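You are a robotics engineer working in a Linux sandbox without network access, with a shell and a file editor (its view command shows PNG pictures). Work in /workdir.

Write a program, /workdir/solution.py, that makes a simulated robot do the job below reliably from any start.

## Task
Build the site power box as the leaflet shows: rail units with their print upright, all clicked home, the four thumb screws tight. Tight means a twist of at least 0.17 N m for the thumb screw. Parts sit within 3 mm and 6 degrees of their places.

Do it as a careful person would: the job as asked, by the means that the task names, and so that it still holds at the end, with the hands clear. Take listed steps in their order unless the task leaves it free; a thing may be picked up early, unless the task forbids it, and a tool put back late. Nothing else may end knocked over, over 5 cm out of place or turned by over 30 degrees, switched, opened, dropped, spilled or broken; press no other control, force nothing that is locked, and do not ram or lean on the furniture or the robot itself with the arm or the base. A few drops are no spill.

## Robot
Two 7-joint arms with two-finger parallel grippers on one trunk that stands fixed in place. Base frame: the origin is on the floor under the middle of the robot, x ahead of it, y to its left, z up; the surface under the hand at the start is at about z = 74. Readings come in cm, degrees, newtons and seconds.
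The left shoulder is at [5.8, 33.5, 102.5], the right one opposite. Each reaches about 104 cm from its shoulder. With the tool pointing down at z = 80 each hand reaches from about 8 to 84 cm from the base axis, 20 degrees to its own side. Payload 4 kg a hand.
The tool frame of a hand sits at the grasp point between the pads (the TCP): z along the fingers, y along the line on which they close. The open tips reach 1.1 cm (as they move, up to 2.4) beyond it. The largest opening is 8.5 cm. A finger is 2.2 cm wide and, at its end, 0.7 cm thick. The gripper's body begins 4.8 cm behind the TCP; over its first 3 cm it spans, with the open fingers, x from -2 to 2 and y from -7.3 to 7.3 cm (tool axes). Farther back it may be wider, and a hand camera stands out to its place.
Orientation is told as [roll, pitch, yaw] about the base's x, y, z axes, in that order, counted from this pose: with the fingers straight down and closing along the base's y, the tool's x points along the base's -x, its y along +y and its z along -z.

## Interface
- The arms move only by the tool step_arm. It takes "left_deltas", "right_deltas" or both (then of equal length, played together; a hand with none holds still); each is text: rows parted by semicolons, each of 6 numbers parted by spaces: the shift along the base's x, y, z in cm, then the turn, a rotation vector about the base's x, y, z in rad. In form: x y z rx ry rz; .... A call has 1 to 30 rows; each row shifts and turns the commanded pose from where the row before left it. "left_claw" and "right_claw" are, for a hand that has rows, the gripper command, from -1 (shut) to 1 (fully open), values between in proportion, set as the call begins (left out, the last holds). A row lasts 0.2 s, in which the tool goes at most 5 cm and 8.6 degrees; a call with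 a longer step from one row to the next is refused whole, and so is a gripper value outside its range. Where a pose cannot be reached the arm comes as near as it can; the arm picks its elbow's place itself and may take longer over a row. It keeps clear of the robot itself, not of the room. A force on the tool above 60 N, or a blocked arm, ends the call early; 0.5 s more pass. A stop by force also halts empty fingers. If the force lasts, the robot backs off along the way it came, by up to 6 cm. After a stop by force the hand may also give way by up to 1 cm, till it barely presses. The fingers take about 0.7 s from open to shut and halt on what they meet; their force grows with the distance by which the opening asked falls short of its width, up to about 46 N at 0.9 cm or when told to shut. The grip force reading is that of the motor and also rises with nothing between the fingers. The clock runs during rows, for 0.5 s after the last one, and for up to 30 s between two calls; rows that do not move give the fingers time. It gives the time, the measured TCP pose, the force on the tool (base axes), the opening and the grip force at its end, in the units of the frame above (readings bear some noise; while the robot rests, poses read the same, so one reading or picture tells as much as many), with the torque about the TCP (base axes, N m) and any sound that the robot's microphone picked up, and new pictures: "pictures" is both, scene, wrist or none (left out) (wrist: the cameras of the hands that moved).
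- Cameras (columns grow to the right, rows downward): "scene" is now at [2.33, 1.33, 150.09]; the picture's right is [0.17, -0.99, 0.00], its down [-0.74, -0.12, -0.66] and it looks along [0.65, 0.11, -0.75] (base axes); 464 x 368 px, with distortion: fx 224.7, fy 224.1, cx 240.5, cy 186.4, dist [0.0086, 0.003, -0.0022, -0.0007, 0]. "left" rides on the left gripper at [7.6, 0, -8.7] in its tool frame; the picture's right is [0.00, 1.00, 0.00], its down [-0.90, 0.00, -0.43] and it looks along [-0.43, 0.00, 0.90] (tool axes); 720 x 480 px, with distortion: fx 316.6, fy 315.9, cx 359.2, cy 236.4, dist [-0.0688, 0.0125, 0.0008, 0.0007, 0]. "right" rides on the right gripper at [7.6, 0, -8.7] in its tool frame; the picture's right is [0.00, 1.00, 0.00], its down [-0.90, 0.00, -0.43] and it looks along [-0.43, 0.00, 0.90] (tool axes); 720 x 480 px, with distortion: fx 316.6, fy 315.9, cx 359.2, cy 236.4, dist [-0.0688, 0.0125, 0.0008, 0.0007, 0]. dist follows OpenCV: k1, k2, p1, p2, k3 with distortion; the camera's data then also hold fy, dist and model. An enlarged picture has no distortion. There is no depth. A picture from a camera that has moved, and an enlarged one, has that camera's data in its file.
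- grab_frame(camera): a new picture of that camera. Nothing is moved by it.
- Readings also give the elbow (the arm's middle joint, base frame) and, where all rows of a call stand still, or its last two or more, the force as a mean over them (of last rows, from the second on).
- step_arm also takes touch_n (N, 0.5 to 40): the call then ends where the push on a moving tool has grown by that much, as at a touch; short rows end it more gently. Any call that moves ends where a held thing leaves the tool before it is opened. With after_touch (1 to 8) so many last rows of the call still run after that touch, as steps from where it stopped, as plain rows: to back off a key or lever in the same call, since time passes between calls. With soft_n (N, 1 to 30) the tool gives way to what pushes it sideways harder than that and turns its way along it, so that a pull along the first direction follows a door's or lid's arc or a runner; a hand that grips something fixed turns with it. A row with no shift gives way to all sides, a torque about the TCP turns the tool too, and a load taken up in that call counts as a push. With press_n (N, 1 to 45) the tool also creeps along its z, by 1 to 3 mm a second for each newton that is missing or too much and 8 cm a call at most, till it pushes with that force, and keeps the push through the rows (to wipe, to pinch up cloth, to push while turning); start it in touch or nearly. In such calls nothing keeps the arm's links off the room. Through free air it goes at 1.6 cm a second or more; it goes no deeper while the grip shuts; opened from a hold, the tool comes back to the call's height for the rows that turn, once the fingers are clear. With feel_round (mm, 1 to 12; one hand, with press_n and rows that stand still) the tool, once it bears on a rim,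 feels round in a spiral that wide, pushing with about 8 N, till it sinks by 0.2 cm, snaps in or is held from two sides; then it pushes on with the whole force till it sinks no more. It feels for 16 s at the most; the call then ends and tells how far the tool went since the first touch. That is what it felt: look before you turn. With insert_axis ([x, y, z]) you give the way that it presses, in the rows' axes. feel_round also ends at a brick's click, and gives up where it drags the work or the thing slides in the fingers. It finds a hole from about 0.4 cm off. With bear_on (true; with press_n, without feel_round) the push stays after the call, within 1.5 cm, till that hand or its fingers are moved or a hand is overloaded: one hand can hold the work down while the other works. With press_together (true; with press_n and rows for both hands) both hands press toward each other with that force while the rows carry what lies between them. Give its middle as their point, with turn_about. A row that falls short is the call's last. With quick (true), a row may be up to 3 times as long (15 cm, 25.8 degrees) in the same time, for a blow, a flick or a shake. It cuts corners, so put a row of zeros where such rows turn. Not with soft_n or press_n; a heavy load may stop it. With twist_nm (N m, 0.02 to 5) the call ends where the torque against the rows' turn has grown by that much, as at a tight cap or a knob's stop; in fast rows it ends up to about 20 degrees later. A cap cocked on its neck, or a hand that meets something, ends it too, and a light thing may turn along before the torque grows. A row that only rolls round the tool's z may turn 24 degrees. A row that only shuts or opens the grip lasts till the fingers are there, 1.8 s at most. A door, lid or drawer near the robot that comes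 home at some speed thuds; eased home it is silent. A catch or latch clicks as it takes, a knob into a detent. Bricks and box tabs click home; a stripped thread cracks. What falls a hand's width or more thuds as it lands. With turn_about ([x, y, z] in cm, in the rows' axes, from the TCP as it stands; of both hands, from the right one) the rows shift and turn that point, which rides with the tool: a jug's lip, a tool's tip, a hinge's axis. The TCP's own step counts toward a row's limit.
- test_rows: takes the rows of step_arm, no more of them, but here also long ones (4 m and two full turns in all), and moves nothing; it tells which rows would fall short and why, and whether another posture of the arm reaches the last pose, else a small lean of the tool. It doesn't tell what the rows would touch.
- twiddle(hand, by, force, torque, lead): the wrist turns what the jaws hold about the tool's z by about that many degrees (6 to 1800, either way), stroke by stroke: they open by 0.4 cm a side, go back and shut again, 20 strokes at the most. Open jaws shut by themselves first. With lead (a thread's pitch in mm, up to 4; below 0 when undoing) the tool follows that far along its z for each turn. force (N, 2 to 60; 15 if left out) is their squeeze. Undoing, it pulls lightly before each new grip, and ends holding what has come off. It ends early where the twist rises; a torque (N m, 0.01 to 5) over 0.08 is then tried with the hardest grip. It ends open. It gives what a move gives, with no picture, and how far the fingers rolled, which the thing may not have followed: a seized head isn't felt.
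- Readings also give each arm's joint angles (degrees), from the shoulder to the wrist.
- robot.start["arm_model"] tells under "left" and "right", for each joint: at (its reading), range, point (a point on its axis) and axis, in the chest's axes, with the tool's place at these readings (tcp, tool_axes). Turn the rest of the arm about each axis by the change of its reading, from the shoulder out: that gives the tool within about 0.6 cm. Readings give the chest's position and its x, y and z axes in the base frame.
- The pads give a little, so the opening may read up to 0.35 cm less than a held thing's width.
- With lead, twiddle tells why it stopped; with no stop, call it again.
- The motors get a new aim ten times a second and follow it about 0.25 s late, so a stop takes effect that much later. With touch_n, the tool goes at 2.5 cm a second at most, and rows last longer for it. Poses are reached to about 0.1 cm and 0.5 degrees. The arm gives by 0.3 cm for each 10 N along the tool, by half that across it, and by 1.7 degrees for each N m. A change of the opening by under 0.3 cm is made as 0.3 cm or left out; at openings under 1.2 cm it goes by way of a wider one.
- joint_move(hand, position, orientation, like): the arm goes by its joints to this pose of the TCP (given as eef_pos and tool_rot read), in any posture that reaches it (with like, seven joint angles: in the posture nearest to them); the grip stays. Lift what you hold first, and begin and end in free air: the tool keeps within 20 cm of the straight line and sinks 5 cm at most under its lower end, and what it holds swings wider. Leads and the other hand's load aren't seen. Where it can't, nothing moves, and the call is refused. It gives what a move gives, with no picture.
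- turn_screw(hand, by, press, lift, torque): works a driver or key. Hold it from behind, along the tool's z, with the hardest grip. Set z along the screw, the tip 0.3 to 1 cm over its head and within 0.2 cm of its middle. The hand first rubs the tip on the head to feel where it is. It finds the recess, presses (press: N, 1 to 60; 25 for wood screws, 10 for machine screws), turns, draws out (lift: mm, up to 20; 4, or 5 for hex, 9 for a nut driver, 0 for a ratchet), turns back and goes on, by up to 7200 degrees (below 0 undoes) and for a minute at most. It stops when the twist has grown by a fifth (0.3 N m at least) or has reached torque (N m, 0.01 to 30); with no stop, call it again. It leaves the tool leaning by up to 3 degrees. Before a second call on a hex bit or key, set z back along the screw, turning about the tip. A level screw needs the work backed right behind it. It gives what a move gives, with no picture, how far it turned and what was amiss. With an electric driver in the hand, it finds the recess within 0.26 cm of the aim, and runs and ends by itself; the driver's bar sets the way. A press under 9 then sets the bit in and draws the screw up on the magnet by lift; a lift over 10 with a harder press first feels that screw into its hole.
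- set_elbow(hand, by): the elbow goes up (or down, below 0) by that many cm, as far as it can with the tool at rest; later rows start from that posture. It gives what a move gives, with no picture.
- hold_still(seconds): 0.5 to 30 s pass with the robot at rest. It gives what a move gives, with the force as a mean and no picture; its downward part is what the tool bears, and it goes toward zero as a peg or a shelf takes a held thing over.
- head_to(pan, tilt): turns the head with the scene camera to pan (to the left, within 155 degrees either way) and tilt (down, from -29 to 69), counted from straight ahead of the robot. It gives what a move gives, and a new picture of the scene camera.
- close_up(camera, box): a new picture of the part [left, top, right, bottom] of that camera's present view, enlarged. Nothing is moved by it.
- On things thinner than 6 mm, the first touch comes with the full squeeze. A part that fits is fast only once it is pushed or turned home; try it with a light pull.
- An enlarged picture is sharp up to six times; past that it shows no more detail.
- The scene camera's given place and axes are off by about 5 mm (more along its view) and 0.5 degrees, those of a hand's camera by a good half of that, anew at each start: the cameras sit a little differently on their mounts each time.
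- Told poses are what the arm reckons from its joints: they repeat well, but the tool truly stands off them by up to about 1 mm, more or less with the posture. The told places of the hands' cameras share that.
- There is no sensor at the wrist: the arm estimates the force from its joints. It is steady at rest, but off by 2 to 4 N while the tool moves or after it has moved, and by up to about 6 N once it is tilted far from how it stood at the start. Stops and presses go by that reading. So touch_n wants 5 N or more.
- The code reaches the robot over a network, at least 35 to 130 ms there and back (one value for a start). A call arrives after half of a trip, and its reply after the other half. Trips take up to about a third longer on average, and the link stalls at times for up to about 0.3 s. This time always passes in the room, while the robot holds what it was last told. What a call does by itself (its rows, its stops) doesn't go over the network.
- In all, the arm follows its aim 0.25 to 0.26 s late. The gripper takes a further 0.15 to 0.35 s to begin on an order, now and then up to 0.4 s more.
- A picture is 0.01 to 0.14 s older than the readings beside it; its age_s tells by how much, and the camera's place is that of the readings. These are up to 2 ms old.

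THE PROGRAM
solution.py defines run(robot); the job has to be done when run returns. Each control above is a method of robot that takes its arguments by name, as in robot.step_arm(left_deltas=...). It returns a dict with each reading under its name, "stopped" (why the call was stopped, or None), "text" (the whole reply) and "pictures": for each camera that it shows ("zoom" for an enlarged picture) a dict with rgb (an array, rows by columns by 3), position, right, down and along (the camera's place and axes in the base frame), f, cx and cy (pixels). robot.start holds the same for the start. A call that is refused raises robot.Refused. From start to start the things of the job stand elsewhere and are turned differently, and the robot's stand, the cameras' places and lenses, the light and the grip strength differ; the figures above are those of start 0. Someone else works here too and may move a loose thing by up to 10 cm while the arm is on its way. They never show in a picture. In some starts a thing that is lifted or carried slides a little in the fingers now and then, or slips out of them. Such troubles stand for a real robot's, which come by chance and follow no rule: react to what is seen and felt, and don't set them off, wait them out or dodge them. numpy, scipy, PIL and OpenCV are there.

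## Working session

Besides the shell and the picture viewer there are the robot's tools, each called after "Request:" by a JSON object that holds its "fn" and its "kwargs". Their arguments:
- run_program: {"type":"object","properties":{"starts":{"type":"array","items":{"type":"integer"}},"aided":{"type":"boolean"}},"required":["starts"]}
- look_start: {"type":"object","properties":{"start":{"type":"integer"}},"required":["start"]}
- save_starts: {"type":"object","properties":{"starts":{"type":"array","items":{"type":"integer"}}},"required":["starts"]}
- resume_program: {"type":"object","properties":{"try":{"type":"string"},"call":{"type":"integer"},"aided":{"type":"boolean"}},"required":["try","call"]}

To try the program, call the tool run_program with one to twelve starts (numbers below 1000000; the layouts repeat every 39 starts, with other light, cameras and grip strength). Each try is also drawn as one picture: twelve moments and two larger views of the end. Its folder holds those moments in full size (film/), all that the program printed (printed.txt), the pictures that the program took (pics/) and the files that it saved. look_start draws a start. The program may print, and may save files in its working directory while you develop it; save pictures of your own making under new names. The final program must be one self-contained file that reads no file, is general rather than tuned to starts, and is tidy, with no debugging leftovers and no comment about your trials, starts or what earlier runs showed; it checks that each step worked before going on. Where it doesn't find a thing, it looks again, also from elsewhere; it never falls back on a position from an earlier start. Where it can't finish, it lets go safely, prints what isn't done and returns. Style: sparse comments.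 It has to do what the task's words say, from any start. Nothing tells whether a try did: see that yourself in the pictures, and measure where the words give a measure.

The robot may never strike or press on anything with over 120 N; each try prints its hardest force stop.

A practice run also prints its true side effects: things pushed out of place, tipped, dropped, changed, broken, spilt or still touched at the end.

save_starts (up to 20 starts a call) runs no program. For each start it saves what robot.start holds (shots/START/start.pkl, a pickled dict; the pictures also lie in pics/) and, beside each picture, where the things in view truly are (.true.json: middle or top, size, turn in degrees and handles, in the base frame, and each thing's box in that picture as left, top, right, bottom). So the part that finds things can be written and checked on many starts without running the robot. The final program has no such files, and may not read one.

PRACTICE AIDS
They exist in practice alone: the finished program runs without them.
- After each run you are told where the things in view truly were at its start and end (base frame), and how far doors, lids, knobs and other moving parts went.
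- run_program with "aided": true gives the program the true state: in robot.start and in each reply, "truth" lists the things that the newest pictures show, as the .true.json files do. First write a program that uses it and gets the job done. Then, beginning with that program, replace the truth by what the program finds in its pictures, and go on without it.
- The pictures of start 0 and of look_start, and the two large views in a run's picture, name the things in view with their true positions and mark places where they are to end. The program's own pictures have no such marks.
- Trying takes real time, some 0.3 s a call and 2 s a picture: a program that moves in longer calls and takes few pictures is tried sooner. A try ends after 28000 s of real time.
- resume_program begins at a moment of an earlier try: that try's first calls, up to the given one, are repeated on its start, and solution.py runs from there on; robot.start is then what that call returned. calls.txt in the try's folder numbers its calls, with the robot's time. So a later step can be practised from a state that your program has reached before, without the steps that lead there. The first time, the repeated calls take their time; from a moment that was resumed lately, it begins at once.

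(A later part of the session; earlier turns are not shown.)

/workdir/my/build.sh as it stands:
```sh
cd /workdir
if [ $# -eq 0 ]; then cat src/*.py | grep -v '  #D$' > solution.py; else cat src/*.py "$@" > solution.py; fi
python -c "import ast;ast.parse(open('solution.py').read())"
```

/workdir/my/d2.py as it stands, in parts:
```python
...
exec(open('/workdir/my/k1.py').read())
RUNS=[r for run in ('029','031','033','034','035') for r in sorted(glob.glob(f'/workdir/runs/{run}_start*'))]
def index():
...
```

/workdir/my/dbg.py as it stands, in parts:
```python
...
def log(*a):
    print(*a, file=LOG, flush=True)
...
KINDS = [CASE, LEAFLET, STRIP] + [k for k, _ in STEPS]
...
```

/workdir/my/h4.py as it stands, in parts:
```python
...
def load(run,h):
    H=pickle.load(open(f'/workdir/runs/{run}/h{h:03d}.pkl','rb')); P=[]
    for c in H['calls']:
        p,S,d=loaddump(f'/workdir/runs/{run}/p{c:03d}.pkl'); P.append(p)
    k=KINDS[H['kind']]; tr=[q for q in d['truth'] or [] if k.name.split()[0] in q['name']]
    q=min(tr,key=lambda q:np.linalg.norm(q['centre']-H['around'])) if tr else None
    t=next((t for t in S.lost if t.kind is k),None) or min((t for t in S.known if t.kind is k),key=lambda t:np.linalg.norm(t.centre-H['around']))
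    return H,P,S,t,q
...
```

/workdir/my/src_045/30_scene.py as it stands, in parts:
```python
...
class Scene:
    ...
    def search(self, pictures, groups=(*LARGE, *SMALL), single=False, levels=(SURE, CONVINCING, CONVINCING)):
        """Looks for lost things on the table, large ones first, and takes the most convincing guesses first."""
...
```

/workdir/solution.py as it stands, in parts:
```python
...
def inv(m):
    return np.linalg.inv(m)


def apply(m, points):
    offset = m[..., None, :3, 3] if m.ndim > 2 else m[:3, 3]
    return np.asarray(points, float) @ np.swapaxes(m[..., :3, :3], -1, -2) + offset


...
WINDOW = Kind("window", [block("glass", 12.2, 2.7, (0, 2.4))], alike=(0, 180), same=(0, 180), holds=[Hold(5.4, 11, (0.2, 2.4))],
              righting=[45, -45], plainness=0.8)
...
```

Request:
{"fn": "run_program", "kwargs": {"starts": [469,470,471,479,361,464,478,475]}}

```text
start 469: the program ran to its end; ended at 88 s after 38 calls; force stops 0; side effects: none; picture: runs/049_start469/film.png
truly, at the start (base frame, cm): power box case middle [58.5, 6.5, 76.7], turned -93.0 degrees; copper busbar middle [40.0, 5.0, 75.4], turned -90.0 degrees; cable gland middle [40.6, 16.8, 75.7], turned -126.0 degrees; power box cover middle [70.5, 50.6, 76.2], turned -100.0 degrees; main switch middle [75.3, -7.9, 75.8], turned -178.0 degrees; earth leakage trip middle [76.8, -19.6, 75.8], turned 16.0 degrees; surge arrester middle [68.3, -31.3, 74.9], turned -124.0 degrees; supply lamp middle [53.9, -34.4, 74.9], turned 83.0 degrees; circuit breaker middle [35.3, -8.0, 74.9], turned -179.0 degrees; circuit breaker middle [82.4, -34.8, 74.9], turned 133.0 degrees; circuit breaker middle [49.0, -48.5, 74.9], turned 111.0 degrees; neutral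 block middle [59.1, -14.7, 74.9], turned -84.0 degrees; earth block middle [68.4, -44.8, 74.9], turned 125.0 degrees; yellow site outlet middle [45.7, -14.1, 76.6], turned 176.0 degrees; blue site outlet middle [47.2, -22.4, 77.9], turned -83.0 degrees; blue site outlet middle [56.2, -23.9, 76.6], turned 135.0 degrees
truly, at the end (base frame, cm): power box case middle [58.5, 6.5, 76.7], turned -93.0 degrees; copper busbar middle [40.0, 5.0, 75.4], turned -90.0 degrees; cable gland middle [40.6, 16.8, 75.7], turned -126.0 degrees; power box cover middle [70.5, 50.6, 76.2], turned -100.0 degrees; main switch middle [75.3, -7.9, 75.8], turned -178.0 degrees; earth leakage trip middle [76.8, -19.6, 75.8], turned 16.0 degrees; surge arrester middle [68.3, -31.3, 74.9], turned -124.0 degrees; supply lamp middle [53.9, -34.4, 74.9], turned 83.0 degrees; circuit breaker middle [35.3, -8.0, 74.9], turned -179.0 degrees; circuit breaker middle [82.4, -34.8, 74.9], turned 133.0 degrees; circuit breaker middle [49.0, -48.5, 74.9], turned 111.0 degrees; neutral block middle [59.1, -14.7, 74.9], turned -84.0 degrees; earth block middle [68.4, -44.8, 74.9], turned 125.0 degrees; yellow site outlet middle [45.7, -14.1, 76.6], turned 176.0 degrees; blue site outlet middle [47.2, -22.4, 77.9], turned -83.0 degrees; blue site outlet middle [56.2, -23.9, 76.6], turned 135.0 degrees
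calls 38 cpu 50 real 235

start 470: the program ran to its end; ended at 95 s after 39 calls; force stops 0; side effects: none; picture: runs/049_start470/film.png
truly, at the start (base frame, cm): power box case middle [55.9, -3.2, 76.7], turned -89.0 degrees; copper busbar middle [33.4, -30.4, 75.4], turned 92.0 degrees; cable gland middle [33.4, 3.8, 75.7], turned 146.0 degrees; power box cover middle [65.2, 34.9, 76.2], turned -161.0 degrees; main switch middle [57.8, -53.6, 75.8], turned -80.0 degrees; earth leakage trip middle [73.9, -32.1, 75.8], turned -97.0 degrees; surge arrester middle [67.7, -39.3, 77.0], turned -103.0 degrees; supply lamp middle [69.5, -48.4, 74.9], turned -170.0 degrees; circuit breaker middle [37.3, -54.0, 74.9], turned -20.0 degrees; circuit breaker middle [61.0, -24.5, 74.9], turned 97.0 degrees; circuit breaker middle [52.4, -30.3, 74.9], turned 45.0 degrees; neutral block middle [55.2, -40.4, 77.0], turned -69.0 degrees; earth block middle [46.9, -50.6, 74.9], turned -176.0 degrees; yellow site outlet middle [41.5, -21.4, 76.6], turned -20.0 degrees; blue site outlet middle [35.0, -11.1, 76.6], turned -65.0 degrees; blue site outlet middle [39.9, -37.8, 76.6], turned -85.0 degrees
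truly, at the end (base frame, cm): power box case middle [55.9, -3.2, 76.7], turned -89.0 degrees; copper busbar middle [33.4, -30.4, 75.4], turned 92.0 degrees; cable gland middle [33.4, 3.8, 75.7], turned 146.0 degrees; power box cover middle [65.2, 34.9, 76.2], turned -161.0 degrees; main switch middle [57.8, -53.6, 75.8], turned -80.0 degrees; earth leakage trip middle [73.9, -32.1, 75.8], turned -97.0 degrees; surge arrester middle [67.7, -39.3, 77.0], turned -103.0 degrees; supply lamp middle [69.5, -48.4, 74.9], turned -170.0 degrees; circuit breaker middle [37.3, -54.0, 74.9], turned -20.0 degrees; circuit breaker middle [61.0, -24.5, 74.9], turned 97.0 degrees; circuit breaker middle [52.4, -30.3, 74.9], turned 45.0 degrees; neutral block middle [55.2, -40.4, 77.0], turned -69.0 degrees; earth block middle [46.9, -50.6, 74.9], turned -176.0 degrees; yellow site outlet middle [41.5, -21.4, 76.6], turned -20.0 degrees; blue site outlet middle [35.0, -11.1, 76.6], turned -65.0 degrees; blue site outlet middle [39.9, -37.8, 76.6], turned -85.0 degrees
calls 39 cpu 51 real 236

start 471: the program ran to its end; ended at 86 s after 36 calls; force stops 0; side effects: none; picture: runs/049_start471/film.png
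truly, at the start (base frame, cm): power box case middle [62.7, 13.7, 76.7], turned -90.0 degrees; copper busbar middle [38.5, 6.7, 75.4], turned 61.0 degrees; cable gland middle [48.5, 24.1, 75.7], turned -86.0 degrees; power box cover middle [64.5, 50.0, 76.2], turned 83.0 degrees; main switch middle [66.6, -5.5, 77.4], turned -80.0 degrees; earth leakage trip middle [73.9, -35.0, 75.8], turned 54.0 degrees; surge arrester middle [70.9, -23.0, 74.9], turned -15.0 degrees; supply lamp middle [60.4, -31.6, 74.9], turned 147.0 degrees; circuit breaker middle [55.8, -6.5, 77.4], turned -98.0 degrees; circuit breaker middle [51.5, -43.5, 74.9], turned 104.0 degrees; circuit breaker middle [80.8, -36.1, 74.9], turned 7.0 degrees; neutral block middle [56.2, -14.9, 74.9], turned 21.0 degrees; earth block middle [49.7, -30.5, 74.9], turned 27.0 degrees; yellow site outlet middle [42.3, -7.8, 76.6], turned 74.0 degrees; blue site outlet middle [43.5, -17.9, 76.6], turned 147.0 degrees; blue site outlet middle [38.8, -33.8, 76.6], turned -63.0 degrees
truly, at the end (base frame, cm): power box case middle [62.7, 13.7, 76.7], turned -90.0 degrees; copper busbar middle [38.5, 6.7, 75.4], turned 61.0 degrees; cable gland middle [48.5, 24.1, 75.7], turned -86.0 degrees; power box cover middle [64.5, 50.0, 76.2], turned 83.0 degrees; main switch middle [66.6, -5.5, 77.4], turned -80.0 degrees; earth leakage trip middle [73.9, -35.0, 75.8], turned 54.0 degrees; surge arrester middle [70.9, -23.0, 74.9], turned -15.0 degrees; supply lamp middle [60.4, -31.6, 74.9], turned 147.0 degrees; circuit breaker middle [55.8, -6.5, 77.4], turned -98.0 degrees; circuit breaker middle [51.5, -43.5, 74.9], turned 104.0 degrees; circuit breaker middle [80.8, -36.1, 74.9], turned 7.0 degrees; neutral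 block middle [56.2, -14.9, 74.9], turned 21.0 degrees; earth block middle [49.7, -30.5, 74.9], turned 27.0 degrees; yellow site outlet middle [42.3, -7.8, 76.6], turned 74.0 degrees; blue site outlet middle [43.5, -17.9, 76.6], turned 147.0 degrees; blue site outlet middle [38.8, -33.8, 76.6], turned -63.0 degrees
calls 36 cpu 48 real 232

start 479: the program ran to its end; ended at 90 s after 37 calls; force stops 0; side effects: none; picture: runs/049_start479/film.png
truly, at the start (base frame, cm): power box case middle [60.0, -5.0, 76.7], turned -90.0 degrees; copper busbar middle [38.1, -8.2, 75.4], turned -79.0 degrees; cable gland middle [34.3, 23.2, 75.7], turned 146.0 degrees; power box cover middle [65.3, 33.1, 76.2], turned -88.0 degrees; main switch middle [53.7, -45.8, 75.8], turned -58.0 degrees; earth leakage trip middle [67.0, -33.0, 77.4], turned -90.0 degrees; surge arrester middle [79.1, -33.9, 74.9], turned 71.0 degrees; supply lamp middle [50.1, -56.9, 74.9], turned 4.0 degrees; circuit breaker middle [61.0, -53.8, 74.9], turned 107.0 degrees; circuit breaker middle [63.5, -24.9, 74.9], turned -120.0 degrees; circuit breaker middle [60.9, -37.7, 74.9], turned 80.0 degrees; neutral block middle [73.6, -47.4, 74.9], turned -112.0 degrees; earth block middle [39.6, -27.9, 74.9], turned 8.0 degrees; yellow site outlet middle [50.3, -25.6, 76.6], turned 0.0 degrees; blue site outlet middle [49.2, -34.5, 76.6], turned -175.0 degrees; blue site outlet middle [41.0, -46.8, 76.6], turned -42.0 degrees
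truly, at the end (base frame, cm): power box case middle [60.0, -5.0, 76.7], turned -90.0 degrees; copper busbar middle [38.1, -8.2, 75.4], turned -79.0 degrees; cable gland middle [34.3, 23.2, 75.7], turned 146.0 degrees; power box cover middle [65.3, 33.1, 76.2], turned -88.0 degrees; main switch middle [53.7, -45.8, 75.8], turned -58.0 degrees; earth leakage trip middle [67.0, -33.0, 77.4], turned -90.0 degrees; surge arrester middle [79.1, -33.9, 74.9], turned 71.0 degrees; supply lamp middle [50.1, -56.9, 74.9], turned 4.0 degrees; circuit breaker middle [61.0, -53.8, 74.9], turned 107.0 degrees; circuit breaker middle [63.5, -24.9, 74.9], turned -120.0 degrees; circuit breaker middle [60.9, -37.7, 74.9], turned 80.0 degrees; neutral block middle [73.6, -47.4, 74.9], turned -112.0 degrees; earth block middle [39.6, -27.9, 74.9], turned 8.0 degrees; yellow site outlet middle [50.3, -25.6, 76.6], turned 0.0 degrees; blue site outlet middle [49.2, -34.5, 76.6], turned -175.0 degrees; blue site outlet middle [41.0, -46.8, 76.6], turned -42.0 degrees
calls 37 cpu 49 real 230

start 361: the program ran to its end; ended at 97 s after 39 calls; force stops 0; side effects: none; picture: runs/049_start361/film.png
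truly, at the start (base frame, cm): power box case middle [60.1, 1.6, 76.7], turned 91.0 degrees; copper busbar middle [33.7, 0.7, 75.4], turned 104.0 degrees; cable gland middle [35.3, 43.6, 75.7], turned 8.0 degrees; power box cover middle [58.3, 41.7, 76.2], turned 87.0 degrees; main switch middle [35.8, -29.5, 75.8], turned 176.0 degrees; earth leakage trip middle [36.1, -19.6, 75.8], turned 86.0 degrees; surge arrester middle [71.0, -49.8, 74.9], turned 167.0 degrees; supply lamp middle [65.0, -35.8, 74.9], turned -171.0 degrees; circuit breaker middle [53.2, -16.7, 77.4], turned -85.0 degrees; circuit breaker middle [61.8, -26.8, 77.4], turned -61.0 degrees; circuit breaker middle [49.3, -55.2, 74.9], turned -12.0 degrees; neutral block middle [54.7, -36.1, 74.9], turned 13.0 degrees; earth block middle [73.9, -18.5, 74.9], turned -75.0 degrees; yellow site outlet middle [45.8, -31.8, 76.6], turned -78.0 degrees; blue site outlet middle [38.8, -46.0, 76.6], turned -4.0 degrees; blue site outlet middle [35.7, -38.7, 77.9], turned -92.0 degrees
truly, at the end (base frame, cm): power box case middle [60.1, 1.6, 76.7], turned 91.0 degrees; copper busbar middle [33.7, 0.7, 75.4], turned 104.0 degrees; cable gland middle [35.3, 43.6, 75.7], turned 8.0 degrees; power box cover middle [58.3, 41.7, 76.2], turned 87.0 degrees; main switch middle [35.8, -29.5, 75.8], turned 176.0 degrees; earth leakage trip middle [36.1, -19.6, 75.8], turned 86.0 degrees; surge arrester middle [71.0, -49.8, 74.9], turned 167.0 degrees; supply lamp middle [65.0, -35.8, 74.9], turned -171.0 degrees; circuit breaker middle [53.2, -16.7, 77.4], turned -85.0 degrees; circuit breaker middle [61.8, -26.8, 77.4], turned -61.0 degrees; circuit breaker middle [49.3, -55.2, 74.9], turned -12.0 degrees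; neutral block middle [54.7, -36.1, 74.9], turned 13.0 degrees; earth block middle [73.9, -18.5, 74.9], turned -75.0 degrees; yellow site outlet middle [45.8, -31.8, 76.6], turned -78.0 degrees; blue site outlet middle [38.8, -46.0, 76.6], turned -4.0 degrees; blue site outlet middle [35.7, -38.7, 77.9], turned -92.0 degrees
calls 39 cpu 55 real 255

start 464: the program ran to its end; ended at 85 s after 34 calls; force stops 0; side effects: none; picture: runs/049_start464/film.png
truly, at the start (base frame, cm): power box case middle [65.0, 0.0, 76.7], turned -90.0 degrees; copper busbar middle [45.7, -1.8, 75.4], turned -90.0 degrees; cable gland middle [49.8, 16.4, 75.7], turned 158.0 degrees; power box cover middle [68.7, 38.3, 76.2], turned -95.0 degrees; main switch middle [79.0, -15.6, 75.8], turned -176.0 degrees; earth leakage trip middle [77.7, -26.2, 75.8], turned 119.0 degrees; surge arrester middle [76.7, -52.1, 74.9], turned 39.0 degrees; supply lamp middle [72.1, -37.2, 74.9], turned -42.0 degrees; circuit breaker middle [53.5, -48.5, 74.9], turned 30.0 degrees; circuit breaker middle [60.9, -29.4, 74.9], turned -155.0 degrees; circuit breaker middle [63.4, -20.4, 74.9], turned -77.0 degrees; neutral block middle [43.8, -46.0, 74.9], turned 89.0 degrees; earth block middle [88.5, -38.9, 74.9], turned -166.0 degrees; yellow site outlet middle [60.8, -50.8, 76.6], turned 108.0 degrees; blue site outlet middle [45.6, -34.3, 76.6], turned 70.0 degrees; blue site outlet middle [57.1, -37.7, 76.6], turned 58.0 degrees
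truly, at the end (base frame, cm): power box case middle [65.0, 0.0, 76.7], turned -90.0 degrees; copper busbar middle [45.7, -1.8, 75.4], turned -90.0 degrees; cable gland middle [49.8, 16.4, 75.7], turned 158.0 degrees; power box cover middle [68.7, 38.3, 76.2], turned -95.0 degrees; main switch middle [79.0, -15.6, 75.8], turned -176.0 degrees; earth leakage trip middle [77.7, -26.2, 75.8], turned 119.0 degrees; surge arrester middle [76.7, -52.1, 74.9], turned 39.0 degrees; supply lamp middle [72.1, -37.2, 74.9], turned -42.0 degrees; circuit breaker middle [53.5, -48.5, 74.9], turned 30.0 degrees; circuit breaker middle [60.9, -29.4, 74.9], turned -155.0 degrees; circuit breaker middle [63.4, -20.4, 74.9], turned -77.0 degrees; neutral block middle [43.8, -46.0, 74.9], turned 89.0 degrees; earth block middle [88.5, -38.9, 74.9], turned -166.0 degrees; yellow site outlet middle [60.8, -50.8, 76.6], turned 108.0 degrees; blue site outlet middle [45.6, -34.3, 76.6], turned 70.0 degrees; blue site outlet middle [57.1, -37.7, 76.6], turned 58.0 degrees
calls 34 cpu 49 real 208

start 478: the program ran to its end; ended at 94 s after 39 calls; force stops 0; side effects: none; picture: runs/049_start478/film.png
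truly, at the start (base frame, cm): power box case middle [60.1, 1.6, 76.7], turned 91.0 degrees; copper busbar middle [33.7, 0.7, 75.4], turned 104.0 degrees; cable gland middle [35.3, 43.7, 75.7], turned 8.0 degrees; power box cover middle [58.2, 41.7, 76.2], turned 87.0 degrees; main switch middle [35.8, -29.5, 75.8], turned 176.0 degrees; earth leakage trip middle [36.1, -19.5, 75.8], turned 86.0 degrees; surge arrester middle [71.0, -49.8, 74.9], turned 167.0 degrees; supply lamp middle [65.0, -35.8, 74.9], turned -171.0 degrees; circuit breaker middle [53.2, -16.7, 77.4], turned -85.0 degrees; circuit breaker middle [61.8, -26.7, 77.4], turned -61.0 degrees; circuit breaker middle [49.3, -55.2, 74.9], turned -12.0 degrees; neutral block middle [54.7, -36.1, 74.9], turned 13.0 degrees; earth block middle [73.9, -18.5, 74.9], turned -75.0 degrees; yellow site outlet middle [45.8, -31.8, 76.6], turned -78.0 degrees; blue site outlet middle [38.8, -45.9, 76.6], turned -4.0 degrees; blue site outlet middle [35.7, -38.7, 77.9], turned -92.0 degrees
truly, at the end (base frame, cm): power box case middle [60.1, 1.6, 76.7], turned 91.0 degrees; copper busbar middle [33.7, 0.7, 75.4], turned 104.0 degrees; cable gland middle [35.3, 43.7, 75.7], turned 8.0 degrees; power box cover middle [58.2, 41.7, 76.2], turned 87.0 degrees; main switch middle [35.8, -29.5, 75.8], turned 176.0 degrees; earth leakage trip middle [36.1, -19.5, 75.8], turned 86.0 degrees; surge arrester middle [71.0, -49.8, 74.9], turned 167.0 degrees; supply lamp middle [65.0, -35.8, 74.9], turned -171.0 degrees; circuit breaker middle [53.2, -16.7, 77.4], turned -85.0 degrees; circuit breaker middle [61.8, -26.7, 77.4], turned -61.0 degrees; circuit breaker middle [49.3, -55.2, 74.9], turned -12.0 degrees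; neutral block middle [54.7, -36.1, 74.9], turned 13.0 degrees; earth block middle [73.9, -18.5, 74.9], turned -75.0 degrees; yellow site outlet middle [45.8, -31.8, 76.6], turned -78.0 degrees; blue site outlet middle [38.8, -45.9, 76.6], turned -4.0 degrees; blue site outlet middle [35.7, -38.7, 77.9], turned -92.0 degrees
calls 39 cpu 50 real 234

start 475: the program ran to its end; ended at 95 s after 39 calls; force stops 0; side effects: none; picture: runs/049_start475/film.png
truly, at the start (base frame, cm): power box case middle [56.7, -3.0, 76.7], turned -85.0 degrees; copper busbar middle [34.6, -5.6, 75.4], turned -89.0 degrees; cable gland middle [33.0, 13.9, 75.7], turned 178.0 degrees; power box cover middle [58.7, 31.0, 76.2], turned 3.0 degrees; main switch middle [65.3, -24.3, 75.8], turned 64.0 degrees; earth leakage trip middle [49.5, -37.1, 75.8], turned 64.0 degrees; surge arrester middle [66.3, -54.1, 74.9], turned -112.0 degrees; supply lamp middle [59.4, -33.8, 74.9], turned -162.0 degrees; circuit breaker middle [50.7, -26.2, 77.4], turned -84.0 degrees; circuit breaker middle [68.4, -33.5, 74.9], turned -88.0 degrees; circuit breaker middle [36.1, -41.2, 74.9], turned 160.0 degrees; neutral block middle [65.3, -43.0, 74.9], turned 95.0 degrees; earth block middle [41.0, -25.2, 74.9], turned -180.0 degrees; yellow site outlet middle [32.8, -22.9, 76.6], turned -103.0 degrees; blue site outlet middle [36.0, -52.9, 76.6], turned -92.0 degrees; blue site outlet middle [46.3, -56.8, 76.6], turned -73.0 degrees
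truly, at the end (base frame, cm): power box case middle [56.7, -3.0, 76.7], turned -85.0 degrees; copper busbar middle [34.6, -5.6, 75.4], turned -89.0 degrees; cable gland middle [33.0, 13.9, 75.7], turned 178.0 degrees; power box cover middle [58.7, 31.0, 76.2], turned 3.0 degrees; main switch middle [65.3, -24.3, 75.8], turned 64.0 degrees; earth leakage trip middle [49.5, -37.1, 75.8], turned 64.0 degrees; surge arrester middle [66.3, -54.1, 74.9], turned -112.0 degrees; supply lamp middle [59.4, -33.8, 74.9], turned -162.0 degrees; circuit breaker middle [50.7, -26.2, 77.4], turned -84.0 degrees; circuit breaker middle [68.4, -33.5, 74.9], turned -88.0 degrees; circuit breaker middle [36.1, -41.2, 74.9], turned 160.0 degrees; neutral block middle [65.3, -43.0, 74.9], turned 95.0 degrees; earth block middle [41.0, -25.2, 74.9], turned -180.0 degrees; yellow site outlet middle [32.8, -22.9, 76.6], turned -103.0 degrees; blue site outlet middle [36.0, -52.9, 76.6], turned -92.0 degrees; blue site outlet middle [46.3, -56.8, 76.6], turned -73.0 degrees
calls 39 cpu 50 real 232
```

```bash
cd /workdir; for d in runs/049_start*; do echo $d; grep -h "EXP\|Traceback\|Error" $d/log.txt | cut -c1-200; done
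```

```text
runs/049_start361
EXP window [43.21 32.69 74.  ] t0 h89
EXP 40 left call 31 eye [ 6. -3. 41.] merit 0.91 [-0.08  0.  ] 0.1
EXP 30 left call 33 eye [ 5. -2. 31.] merit 0.91 [-0.12  0.03] 0.1
EXP 28 left call 35 eye [ 5.  0. 29.] merit 0.98 [ 0.03 -0.01] -0.1
EXP 28 left call 37 eye [ 0. -5. 29.] merit 0.88 [0.07 0.02] 0.1
EXP all 0.89 [0.04 0.02] 0.1
EXP approach left call 39 [0.11 0.06] 0.1 grasp [0.  0.  2.3] tilt 0.0
runs/049_start464
EXP window [51.28 34.16 74.  ] t0 h-93
EXP 40 left call 26 eye [-8. -5. 41.] merit 0.76 [-0.07 -0.08] 0.0
EXP 30 left call 28 eye [-6. -4. 31.] merit 0.97 [ 0.   -0.07] -0.1
EXP 28 left call 30 eye [ 7. -0. 29.] merit 0.97 [-0.07  0.14] -0.1
EXP 28 left call 32 eye [-0.  5. 30.] merit 0.77 [0.03 0.09] 0.1
EXP all 0.74 [-0.06  0.  ] -0.6
EXP approach left call 34 [-0.26  0.07] 0.1 grasp [-0.5  0.   2.5] tilt 15.0
runs/049_start469
EXP window [52.84 35.72 74.  ] t0 h-94
EXP 40 left call 30 eye [-6.  3. 42.] merit 0.96 [ 0.14 -0.02] 0.0
EXP 30 left call 32 eye [-5.  2. 32.] merit 0.94 [ 0.07 -0.02] -0.0
EXP 28 left call 34 eye [-5. -0. 30.] merit 1.00 [ 0.08 -0.02] 0.0
EXP 28 left call 36 eye [-0.  5. 30.] merit 0.95 [0.02 0.02] 0.0
EXP all 0.96 [ 0.09 -0.01] 0.0
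EXP approach left call 38 [ 0.14 -0.  ] 0.0 grasp [0.  0.  2.3] tilt 0.0
runs/049_start470
EXP window [39.98 34.67 74.  ] t0 h84
EXP 40 left call 31 eye [ 7. -3. 41.] merit 0.95 [-0.04  0.1 ] -0.0
EXP 30 left call 33 eye [ 5. -3. 32.] merit 0.94 [-0.1   0.06] -0.1
EXP 28 left call 35 eye [ 5. -0. 30.] merit 0.94 [-0.04  0.08] -0.0
EXP 28 left call 37 eye [-0. -5. 30.] merit 0.75 [ 0.01 -0.03] -0.0
EXP all 0.90 [-0.02  0.07] -0.1
EXP approach left call 39 [-0.1   0.05] -0.1 grasp [0.8 0.  2.3] tilt 0.0
runs/049_start471
EXP window [48.24 46.37 74.  ] t0 h90
EXP 40 left call 28 eye [ 6. -3. 41.] merit 0.92 [-0.04 -0.  ] -0.0
EXP 30 left call 30 eye [ 4. -2. 31.] merit 0.91 [ 0.07 -0.03] -0.1
EXP 28 left call 32 eye [ 4. -0. 29.] merit 0.97 [ 0.03 -0.03] -0.0
EXP 28 left call 34 eye [-0. -5. 29.] merit 0.90 [-0.06 -0.05] -0.0
EXP all 0.94 [-0.03 -0.03] -0.0
EXP approach left call 36 [-0.08  0.03] -0.1 grasp [0.  0.  2.3] tilt 0.0
runs/049_start475
EXP window [37.5  33.79 74.  ] t0 h99
EXP 40 left call 31 eye [ 5. -4. 41.] merit 0.93 [-0.06  0.12] 0.2
EXP 30 left call 33 eye [ 4. -3. 31.] merit 0.95 [-0.09  0.09] 0.1
EXP 28 left call 35 eye [ 7.  0. 29.] merit 0.98 [0.04 0.03] 0.2
EXP 28 left call 37 eye [-0. -5. 29.] merit 0.70 [0.05 0.11] 0.1
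EXP all 0.86 [0.03 0.07] 0.2
EXP approach left call 39 [-0.1   0.09] -0.0 grasp [-0.5  0.   2.5] tilt 15.0
runs/049_start478
EXP window [43.13 32.61 74.  ] t0 h-90
EXP 40 left call 31 eye [-6.  4. 41.] merit 0.93 [ 0.07 -0.06] -0.0
EXP 30 left call 33 eye [-5.  3. 31.] merit 0.92 [-0.05 -0.03] 0.0
EXP 28 left call 35 eye [-5.  0. 30.] merit 0.97 [-0.02 -0.01] -0.0
EXP 28 left call 37 eye [ 0.  5. 29.] merit 0.88 [0.08 0.  ] 0.0
EXP all 0.94 [ 0.04 -0.02] 0.0
EXP approach left call 39 [ 0.09 -0.04] -0.1 grasp [0.  0.  2.3] tilt 0.0
runs/049_start479
EXP window [46.14 28.36 74.  ] t0 h102
EXP 40 left call 29 eye [10.  3. 41.] merit 0.99 [-0.02  0.06] -0.1
EXP 30 left call 31 eye [ 7.  2. 31.] merit 1.00 [-0.06  0.01] -0.1
EXP 28 left call 33 eye [ 7. -0. 29.] merit 0.98 [0.07 0.02] 0.0
EXP 28 left call 35 eye [ 0. -5. 29.] merit 0.70 [0.12 0.01] 0.1
EXP all 0.92 [0.   0.02] -0.1
EXP approach left call 37 [-0.03  0.01] -0.2 grasp [-1.6  0.   2.3] tilt 0.0
```

```bash
cd /workdir && cat > my/w1.py <<'EOF'
import sys, glob, re
for run in sys.argv[1:]:
    for f in sorted(glob.glob(f'runs/{run}_start*/log.txt')):
        L = open(f).read().splitlines()
        idx = [i for i, l in enumerate(L) if l.startswith('TAKE window') and l.endswith('seat')]
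        if not idx: continue
        i = idx[-1]; out = []
        pre = [l for l in L[max(0, i - 3):i] if 'look' in l]
        for l in pre[-1:]: out.append('pre ' + ' '.join(re.findall(r'window [\d.]+ d[\d.]+', l)))
        out.append(re.search(r'(left|right).*tilt \S+', L[i]).group(0))
        for l in L[i + 1:]:
            if 'hold ' in l[:8]: out.append('H' + l[6:])
            elif 'look' in l[:7]: out.append('C ' + ' '.join(re.findall(r'case ([\d.]+ d[\d.]+o? ?(?:e\[.*?\])?)', l)))
            elif 'proud' in l[:8]: out.append('P' + l[7:])
            elif 'heard' in l: out.append('<' + ','.join(re.findall(r'snap|pop', l)) + '>')
            elif l.startswith('EXP dx'): break
        print(f.split('/')[1], re.sub(r' +', ' ', ' | '.join(out))[:420])
EOF
python my/w1.py 048 047 046 045
```

```text
048_start469 pre window 0.97 d0.38 | left cost 2.5 w5.4 tilt 0/0 | C 0.77 d0.07o e[-0.1 0. 0. ] | H 0.95 [-0. -0.07 0.02] [-0. 0.3 -0.1] 
048_start470 pre window 0.97 d0.11 | left cost 3.5 w5.4 tilt 0/0 | C 0.58 d0.20o e[ 0. -0.1 0. ] | H 0.91 [-0. -0.02 0.02] [-0. -0.5 0. ] 
048_start471 pre window 0.97 d0.29 | left cost 2.4 w5.4 tilt 0/0 | C 0.54 d0.10o e[-0. -0.2 0. ] | H 0.93 [-0. 0.01 0.13] [ 0. -0.5 0. ] 
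048_start479 pre window 0.95 d0.24 | left cost 2.9 w5.4 tilt 0/0 | C 0.58 d0.27o e[ 0.1 -0.1 0. ] | H 0.95 [-0. -0.11 -0.06] [-0. -0.3 -0. ] | <snap> | <snap>
047_start474 pre window 0.86 d0.42 | right cost 4.1 w5.4 tilt 20/8 | C 0.83 d0.05o e[ 0.1 -0. 0. ] | H 0.87 [ 0.03 0.01 -0.15] [-0. 0.3 0.3] | P -0.02 | C 0.84 d0.02o e[ 0. -0. 0.] | H 0.91 [ 0.03 -0.02 -0.19] [-0. -0.3 0.2] | P -0.04 | <snap>
047_start475 pre window 0.97 d0.09 | left cost 4.5 w5.4 tilt 0/0 | C 0.75 d0.07o e[-0. -0.2 0. ] | H 0.96 [-0. 0.05 0.12] [ 0. -0.3 0.4] | P 0.07 | <snap>
047_start476 pre window 0.97 d0.13 | left cost 2.4 w5.4 tilt 0/0 | C 0.75 d0.06o e[ 0. -0.1 0. ] | H 0.95 [0. 0.01 0.06] [0. 0.1 0. ] | P 0.13 | <snap>
047_start477 pre window 0.98 d0.09 | left cost 2.4 w5.4 tilt 0/0 | C 0.82 d0.04o e[-0.1 0. 0. ] | H 0.94 [-0. -0.02 -0.04] [-0. -0.4 -0.3] | P 0.17 | <snap>
047_start478 pre window 0.92 d0.19 | right cost 2.4 w5.4 tilt 2/0 | C 0.90 d0.01o e[ 0. -0.1 0. ] | H 0.92 [-0. -0.03 -0.22] [-0. 0.1 -0.1] | P 0.14 | C 0.91 d0.05o e[ 0.1 -0.1 0. ] | H 0.91 [0. 0.08 0.23] [ 0.1 -0.2 0.1] | P -0.02 | C 0.90 d0.04o e[ 0. -0.1 0. ] | H 0.89 [-0. -0.06 -0.19] [-0. 0.7 0. ] | <pop> | P 0.19 | <snap>
047_start479 pre window 0.91 d0.30 | right cost 3.4 w5.4 tilt 4/0 | C 0.81 d0.02o e[0. 0.1 0. ] | H 0.90 [-0. 0.06 0.11] [ 0. -0.5 0.1] | P -0.11 | <snap>
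046_start468 pre window 0.98 d0.03 | left cost 4.0 w5.4 tilt 15/15 | C | H 0.91 [0.05 0.03 0.14] [-0. -0.7 -0.1] | P 0.08 | <snap>
046_start469 pre window 0.99 d0.11 | left cost 3.3 w5.4 tilt 15/15 | C | H 0.92 [ 0.05 -0. 0.14] [ 0.2 -0.4 0.6] | P 0.01 | <snap>
046_start470 pre window 0.93 d0.24 | left cost 2.4 w5.4 tilt 0/0 | C 0.86 d0.22o e[-0.2 0.1 0. ] | H 0.94 [ 0. -0.1 0.04] [-0. -0.1 0.2] | P 0.10 | <snap>
046_start471 pre window 0.97 d0.25 | left cost 2.5 w5.4 tilt 0/0 | C 0.88 d0.07o e[-0. -0.1 0. ] | H 0.93 [0. 0.01 0.11] [ 0. 0. -0.] | P -0.06 | <snap>
046_start472 pre window 0.97 d0.16 | left cost 2.4 w5.4 tilt 0/0 | C 0.78 d0.11o e[ 0.4 -0.1 0. ] | C 0.86 d0.06o e[ 0.3 -0. 0. ] | <pop,pop,pop,pop,pop,pop> | C | H 0.64 [-0.15 0.01 0.81] [ 0.4 -24.8 -0. ] | C | H 0.16 [-0.05 0.03 -0.07] [ 0.1 -0.1 -0.3] | C | H 0.13 [-0.03 0.02 -0.05] [ 0.1 0.3 -0.1] | C 0.59 d0.12o e[ 0.3 -0.2 0. ] | C | H 1.00 [-0.07 0.13 0.2 ] [-0.2 -0.9 0.1] | C | C | H 0.99 [-0.08 0.12 0.22] [-0.3 -0.6 0.4
046_start473 pre window 1.00 d0.06 | left cost 2.5 w5.4 tilt 0/0 | C 0.90 d0.14o e[0. 0.1 0. ] | H 0.94 [-0. -0.03 0.17] [-0. -0.6 0. ] | P -0.02 | <snap>
045_start460 pre window 0.97 d0.23 | left cost 2.5 w5.4 tilt 0/0 | C 0.81 d0.06o e[0. 0. 0.] | H 0.92 [-0.01 0.05 0.25] [ 0. -0.9 -0.2] | P -0.09 | <snap>
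045_start461 pre window 0.92 d0.09 | left cost 2.4 w5.4 tilt 2/0 | C 0.81 d0.04o e[-0. -0.1 0. ] | H 0.93 [ 0. -0.03 0. ] [-0. -0.7 -0.1] | P 0.17 | <snap>
045_start462 pre window 0.97 d0.02 | left cost 2.4 w5.4 tilt 0/0 | C 0.83 d0.04o e[-0. 0.1 0. ] | H 0.91 [-0. -0.03 0.28] [ 0. -0.2 0.1] | P 0.22 | <snap>
045_start464 pre window 0.91 d0.23 | right cost 3.4 w5.4 tilt 15/15 | C | H 0.92 [ 0.06 -0.11 0.14] [ 0. 0.2 -0. ] | P 0.19 | C | H 0.91 [-0.05 0.01 -0.14] [ 0. -0. 0.1] | <pop> | <snap> | P 0.16
045_start465 pre window 0.92 d0.11 | left cost 3.7 w5.4 tilt 6/0 | C 0.87 d0.13o e[-0. 0. 0.] | H 0.96 [-0. 0.07 0.05] [ 0. -1.4 0.4] | P 0.04 | <snap>
045_start467 pre window 0.97 d0.22 | left cost 11.0 w5.4 tilt 30/30 | C 0.83 d0.14o e[-0.1 0. 0. ] | H 0.93 [-0.24 0. -0.08] [-0.1 -0.8 0.1] | P 0.04 | <snap>
```

```bash
cd /workdir && bash my/build.sh my/dbg.py && cat > /tmp/w2.py <<'EOF'
import sys, glob, re, pickle, os
os.chdir('/tmp')
sys.path.insert(0, '/workdir')
from solution import *
W = KINDS.index(WINDOW)
for run in sys.argv[1:]:
    for d in sorted(glob.glob(f'/workdir/runs/{run}_start*')):
        L = open(d + '/log.txt').read().splitlines()
        takes = [l for l in L if l.startswith('TAKE window')]
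        if len(takes) != 1: continue
        seq, first = [], None
        for f in sorted(glob.glob(d + '/p*.pkl'), key=lambda f: int(os.path.basename(f)[1:-4])):
            s = pickle.load(open(f, 'rb'))['snap']
            ws = [t for t in s['things'] if t[0] == W and t[1] is not None]
            if not ws or s['call'] < 24: continue
            at = ws[0][1]
            if first is None: first = at
            o = (inv(first) @ at)[:2, 3].round(2)
            if not seq or np.abs(o - seq[-1][1]).max() > 0.02: seq.append((s['call'], o))
        m = re.search(r'\[\s*(\S+)\s+(\S+)\s+(\S+)\s*\]', takes[0]); p = np.array([float(v) for v in m.groups()])
        print(os.path.basename(d), ' '.join('%d:%.2f,%.2f' % (c, *o) for c, o in seq[1:]), '| take', apply(inv(first), p)[:2].round(2))
EOF
python /tmp/w2.py 048 047 046 045
```

```text
048_start469 48:0.10,0.17 94:0.11,0.01 100:0.03,0.07 107:0.09,0.40 113:0.11,0.37 | take [ 0.19 -0.01]
048_start470  | take [-0.09  0.06]
048_start471 99:-0.14,-0.26 | take [ 0.04 -0.03]
048_start479 43:-0.04,0.01 128:0.00,0.06 | take [0.21 0.18]
047_start475 586:-0.10,-0.04 824:0.02,-0.01 | take [0.07 0.07]
047_start476 39:-0.03,-0.09 45:-0.04,-0.03 91:-0.06,-0.06 93:-0.02,-0.11 98:-0.04,-0.17 107:-0.08,-0.03 113:-0.09,0.01 119:-0.01,-0.06 126:-0.01,-0.26 641:-0.05,-0.30 793:-0.14,-0.15 795:-0.05,-0.09 1113:-0.08,0.02 1131:0.11,-0.03 | take [-0.02 -0.03]
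047_start477 96:0.06,0.12 552:0.08,-0.09 653:-0.09,0.01 | take [-0.13 -0.06]
045_start460 34:0.03,0.04 102:-0.01,-0.01 138:-0.43,-0.10 144:0.07,-0.01 165:-0.31,-0.25 171:0.09,-0.02 190:-0.19,-0.08 196:0.13,-0.13 217:-0.33,0.02 223:0.08,-0.02 308:-0.16,-0.08 314:0.04,-0.15 | take [0.22 0.01]
045_start467 39:0.08,0.00 313:0.37,-0.71 316:0.13,-0.01 322:0.03,-0.06 335:0.17,0.09 825:-0.18,0.35 854:0.05,0.03 | take [-0.17  0.08]
```

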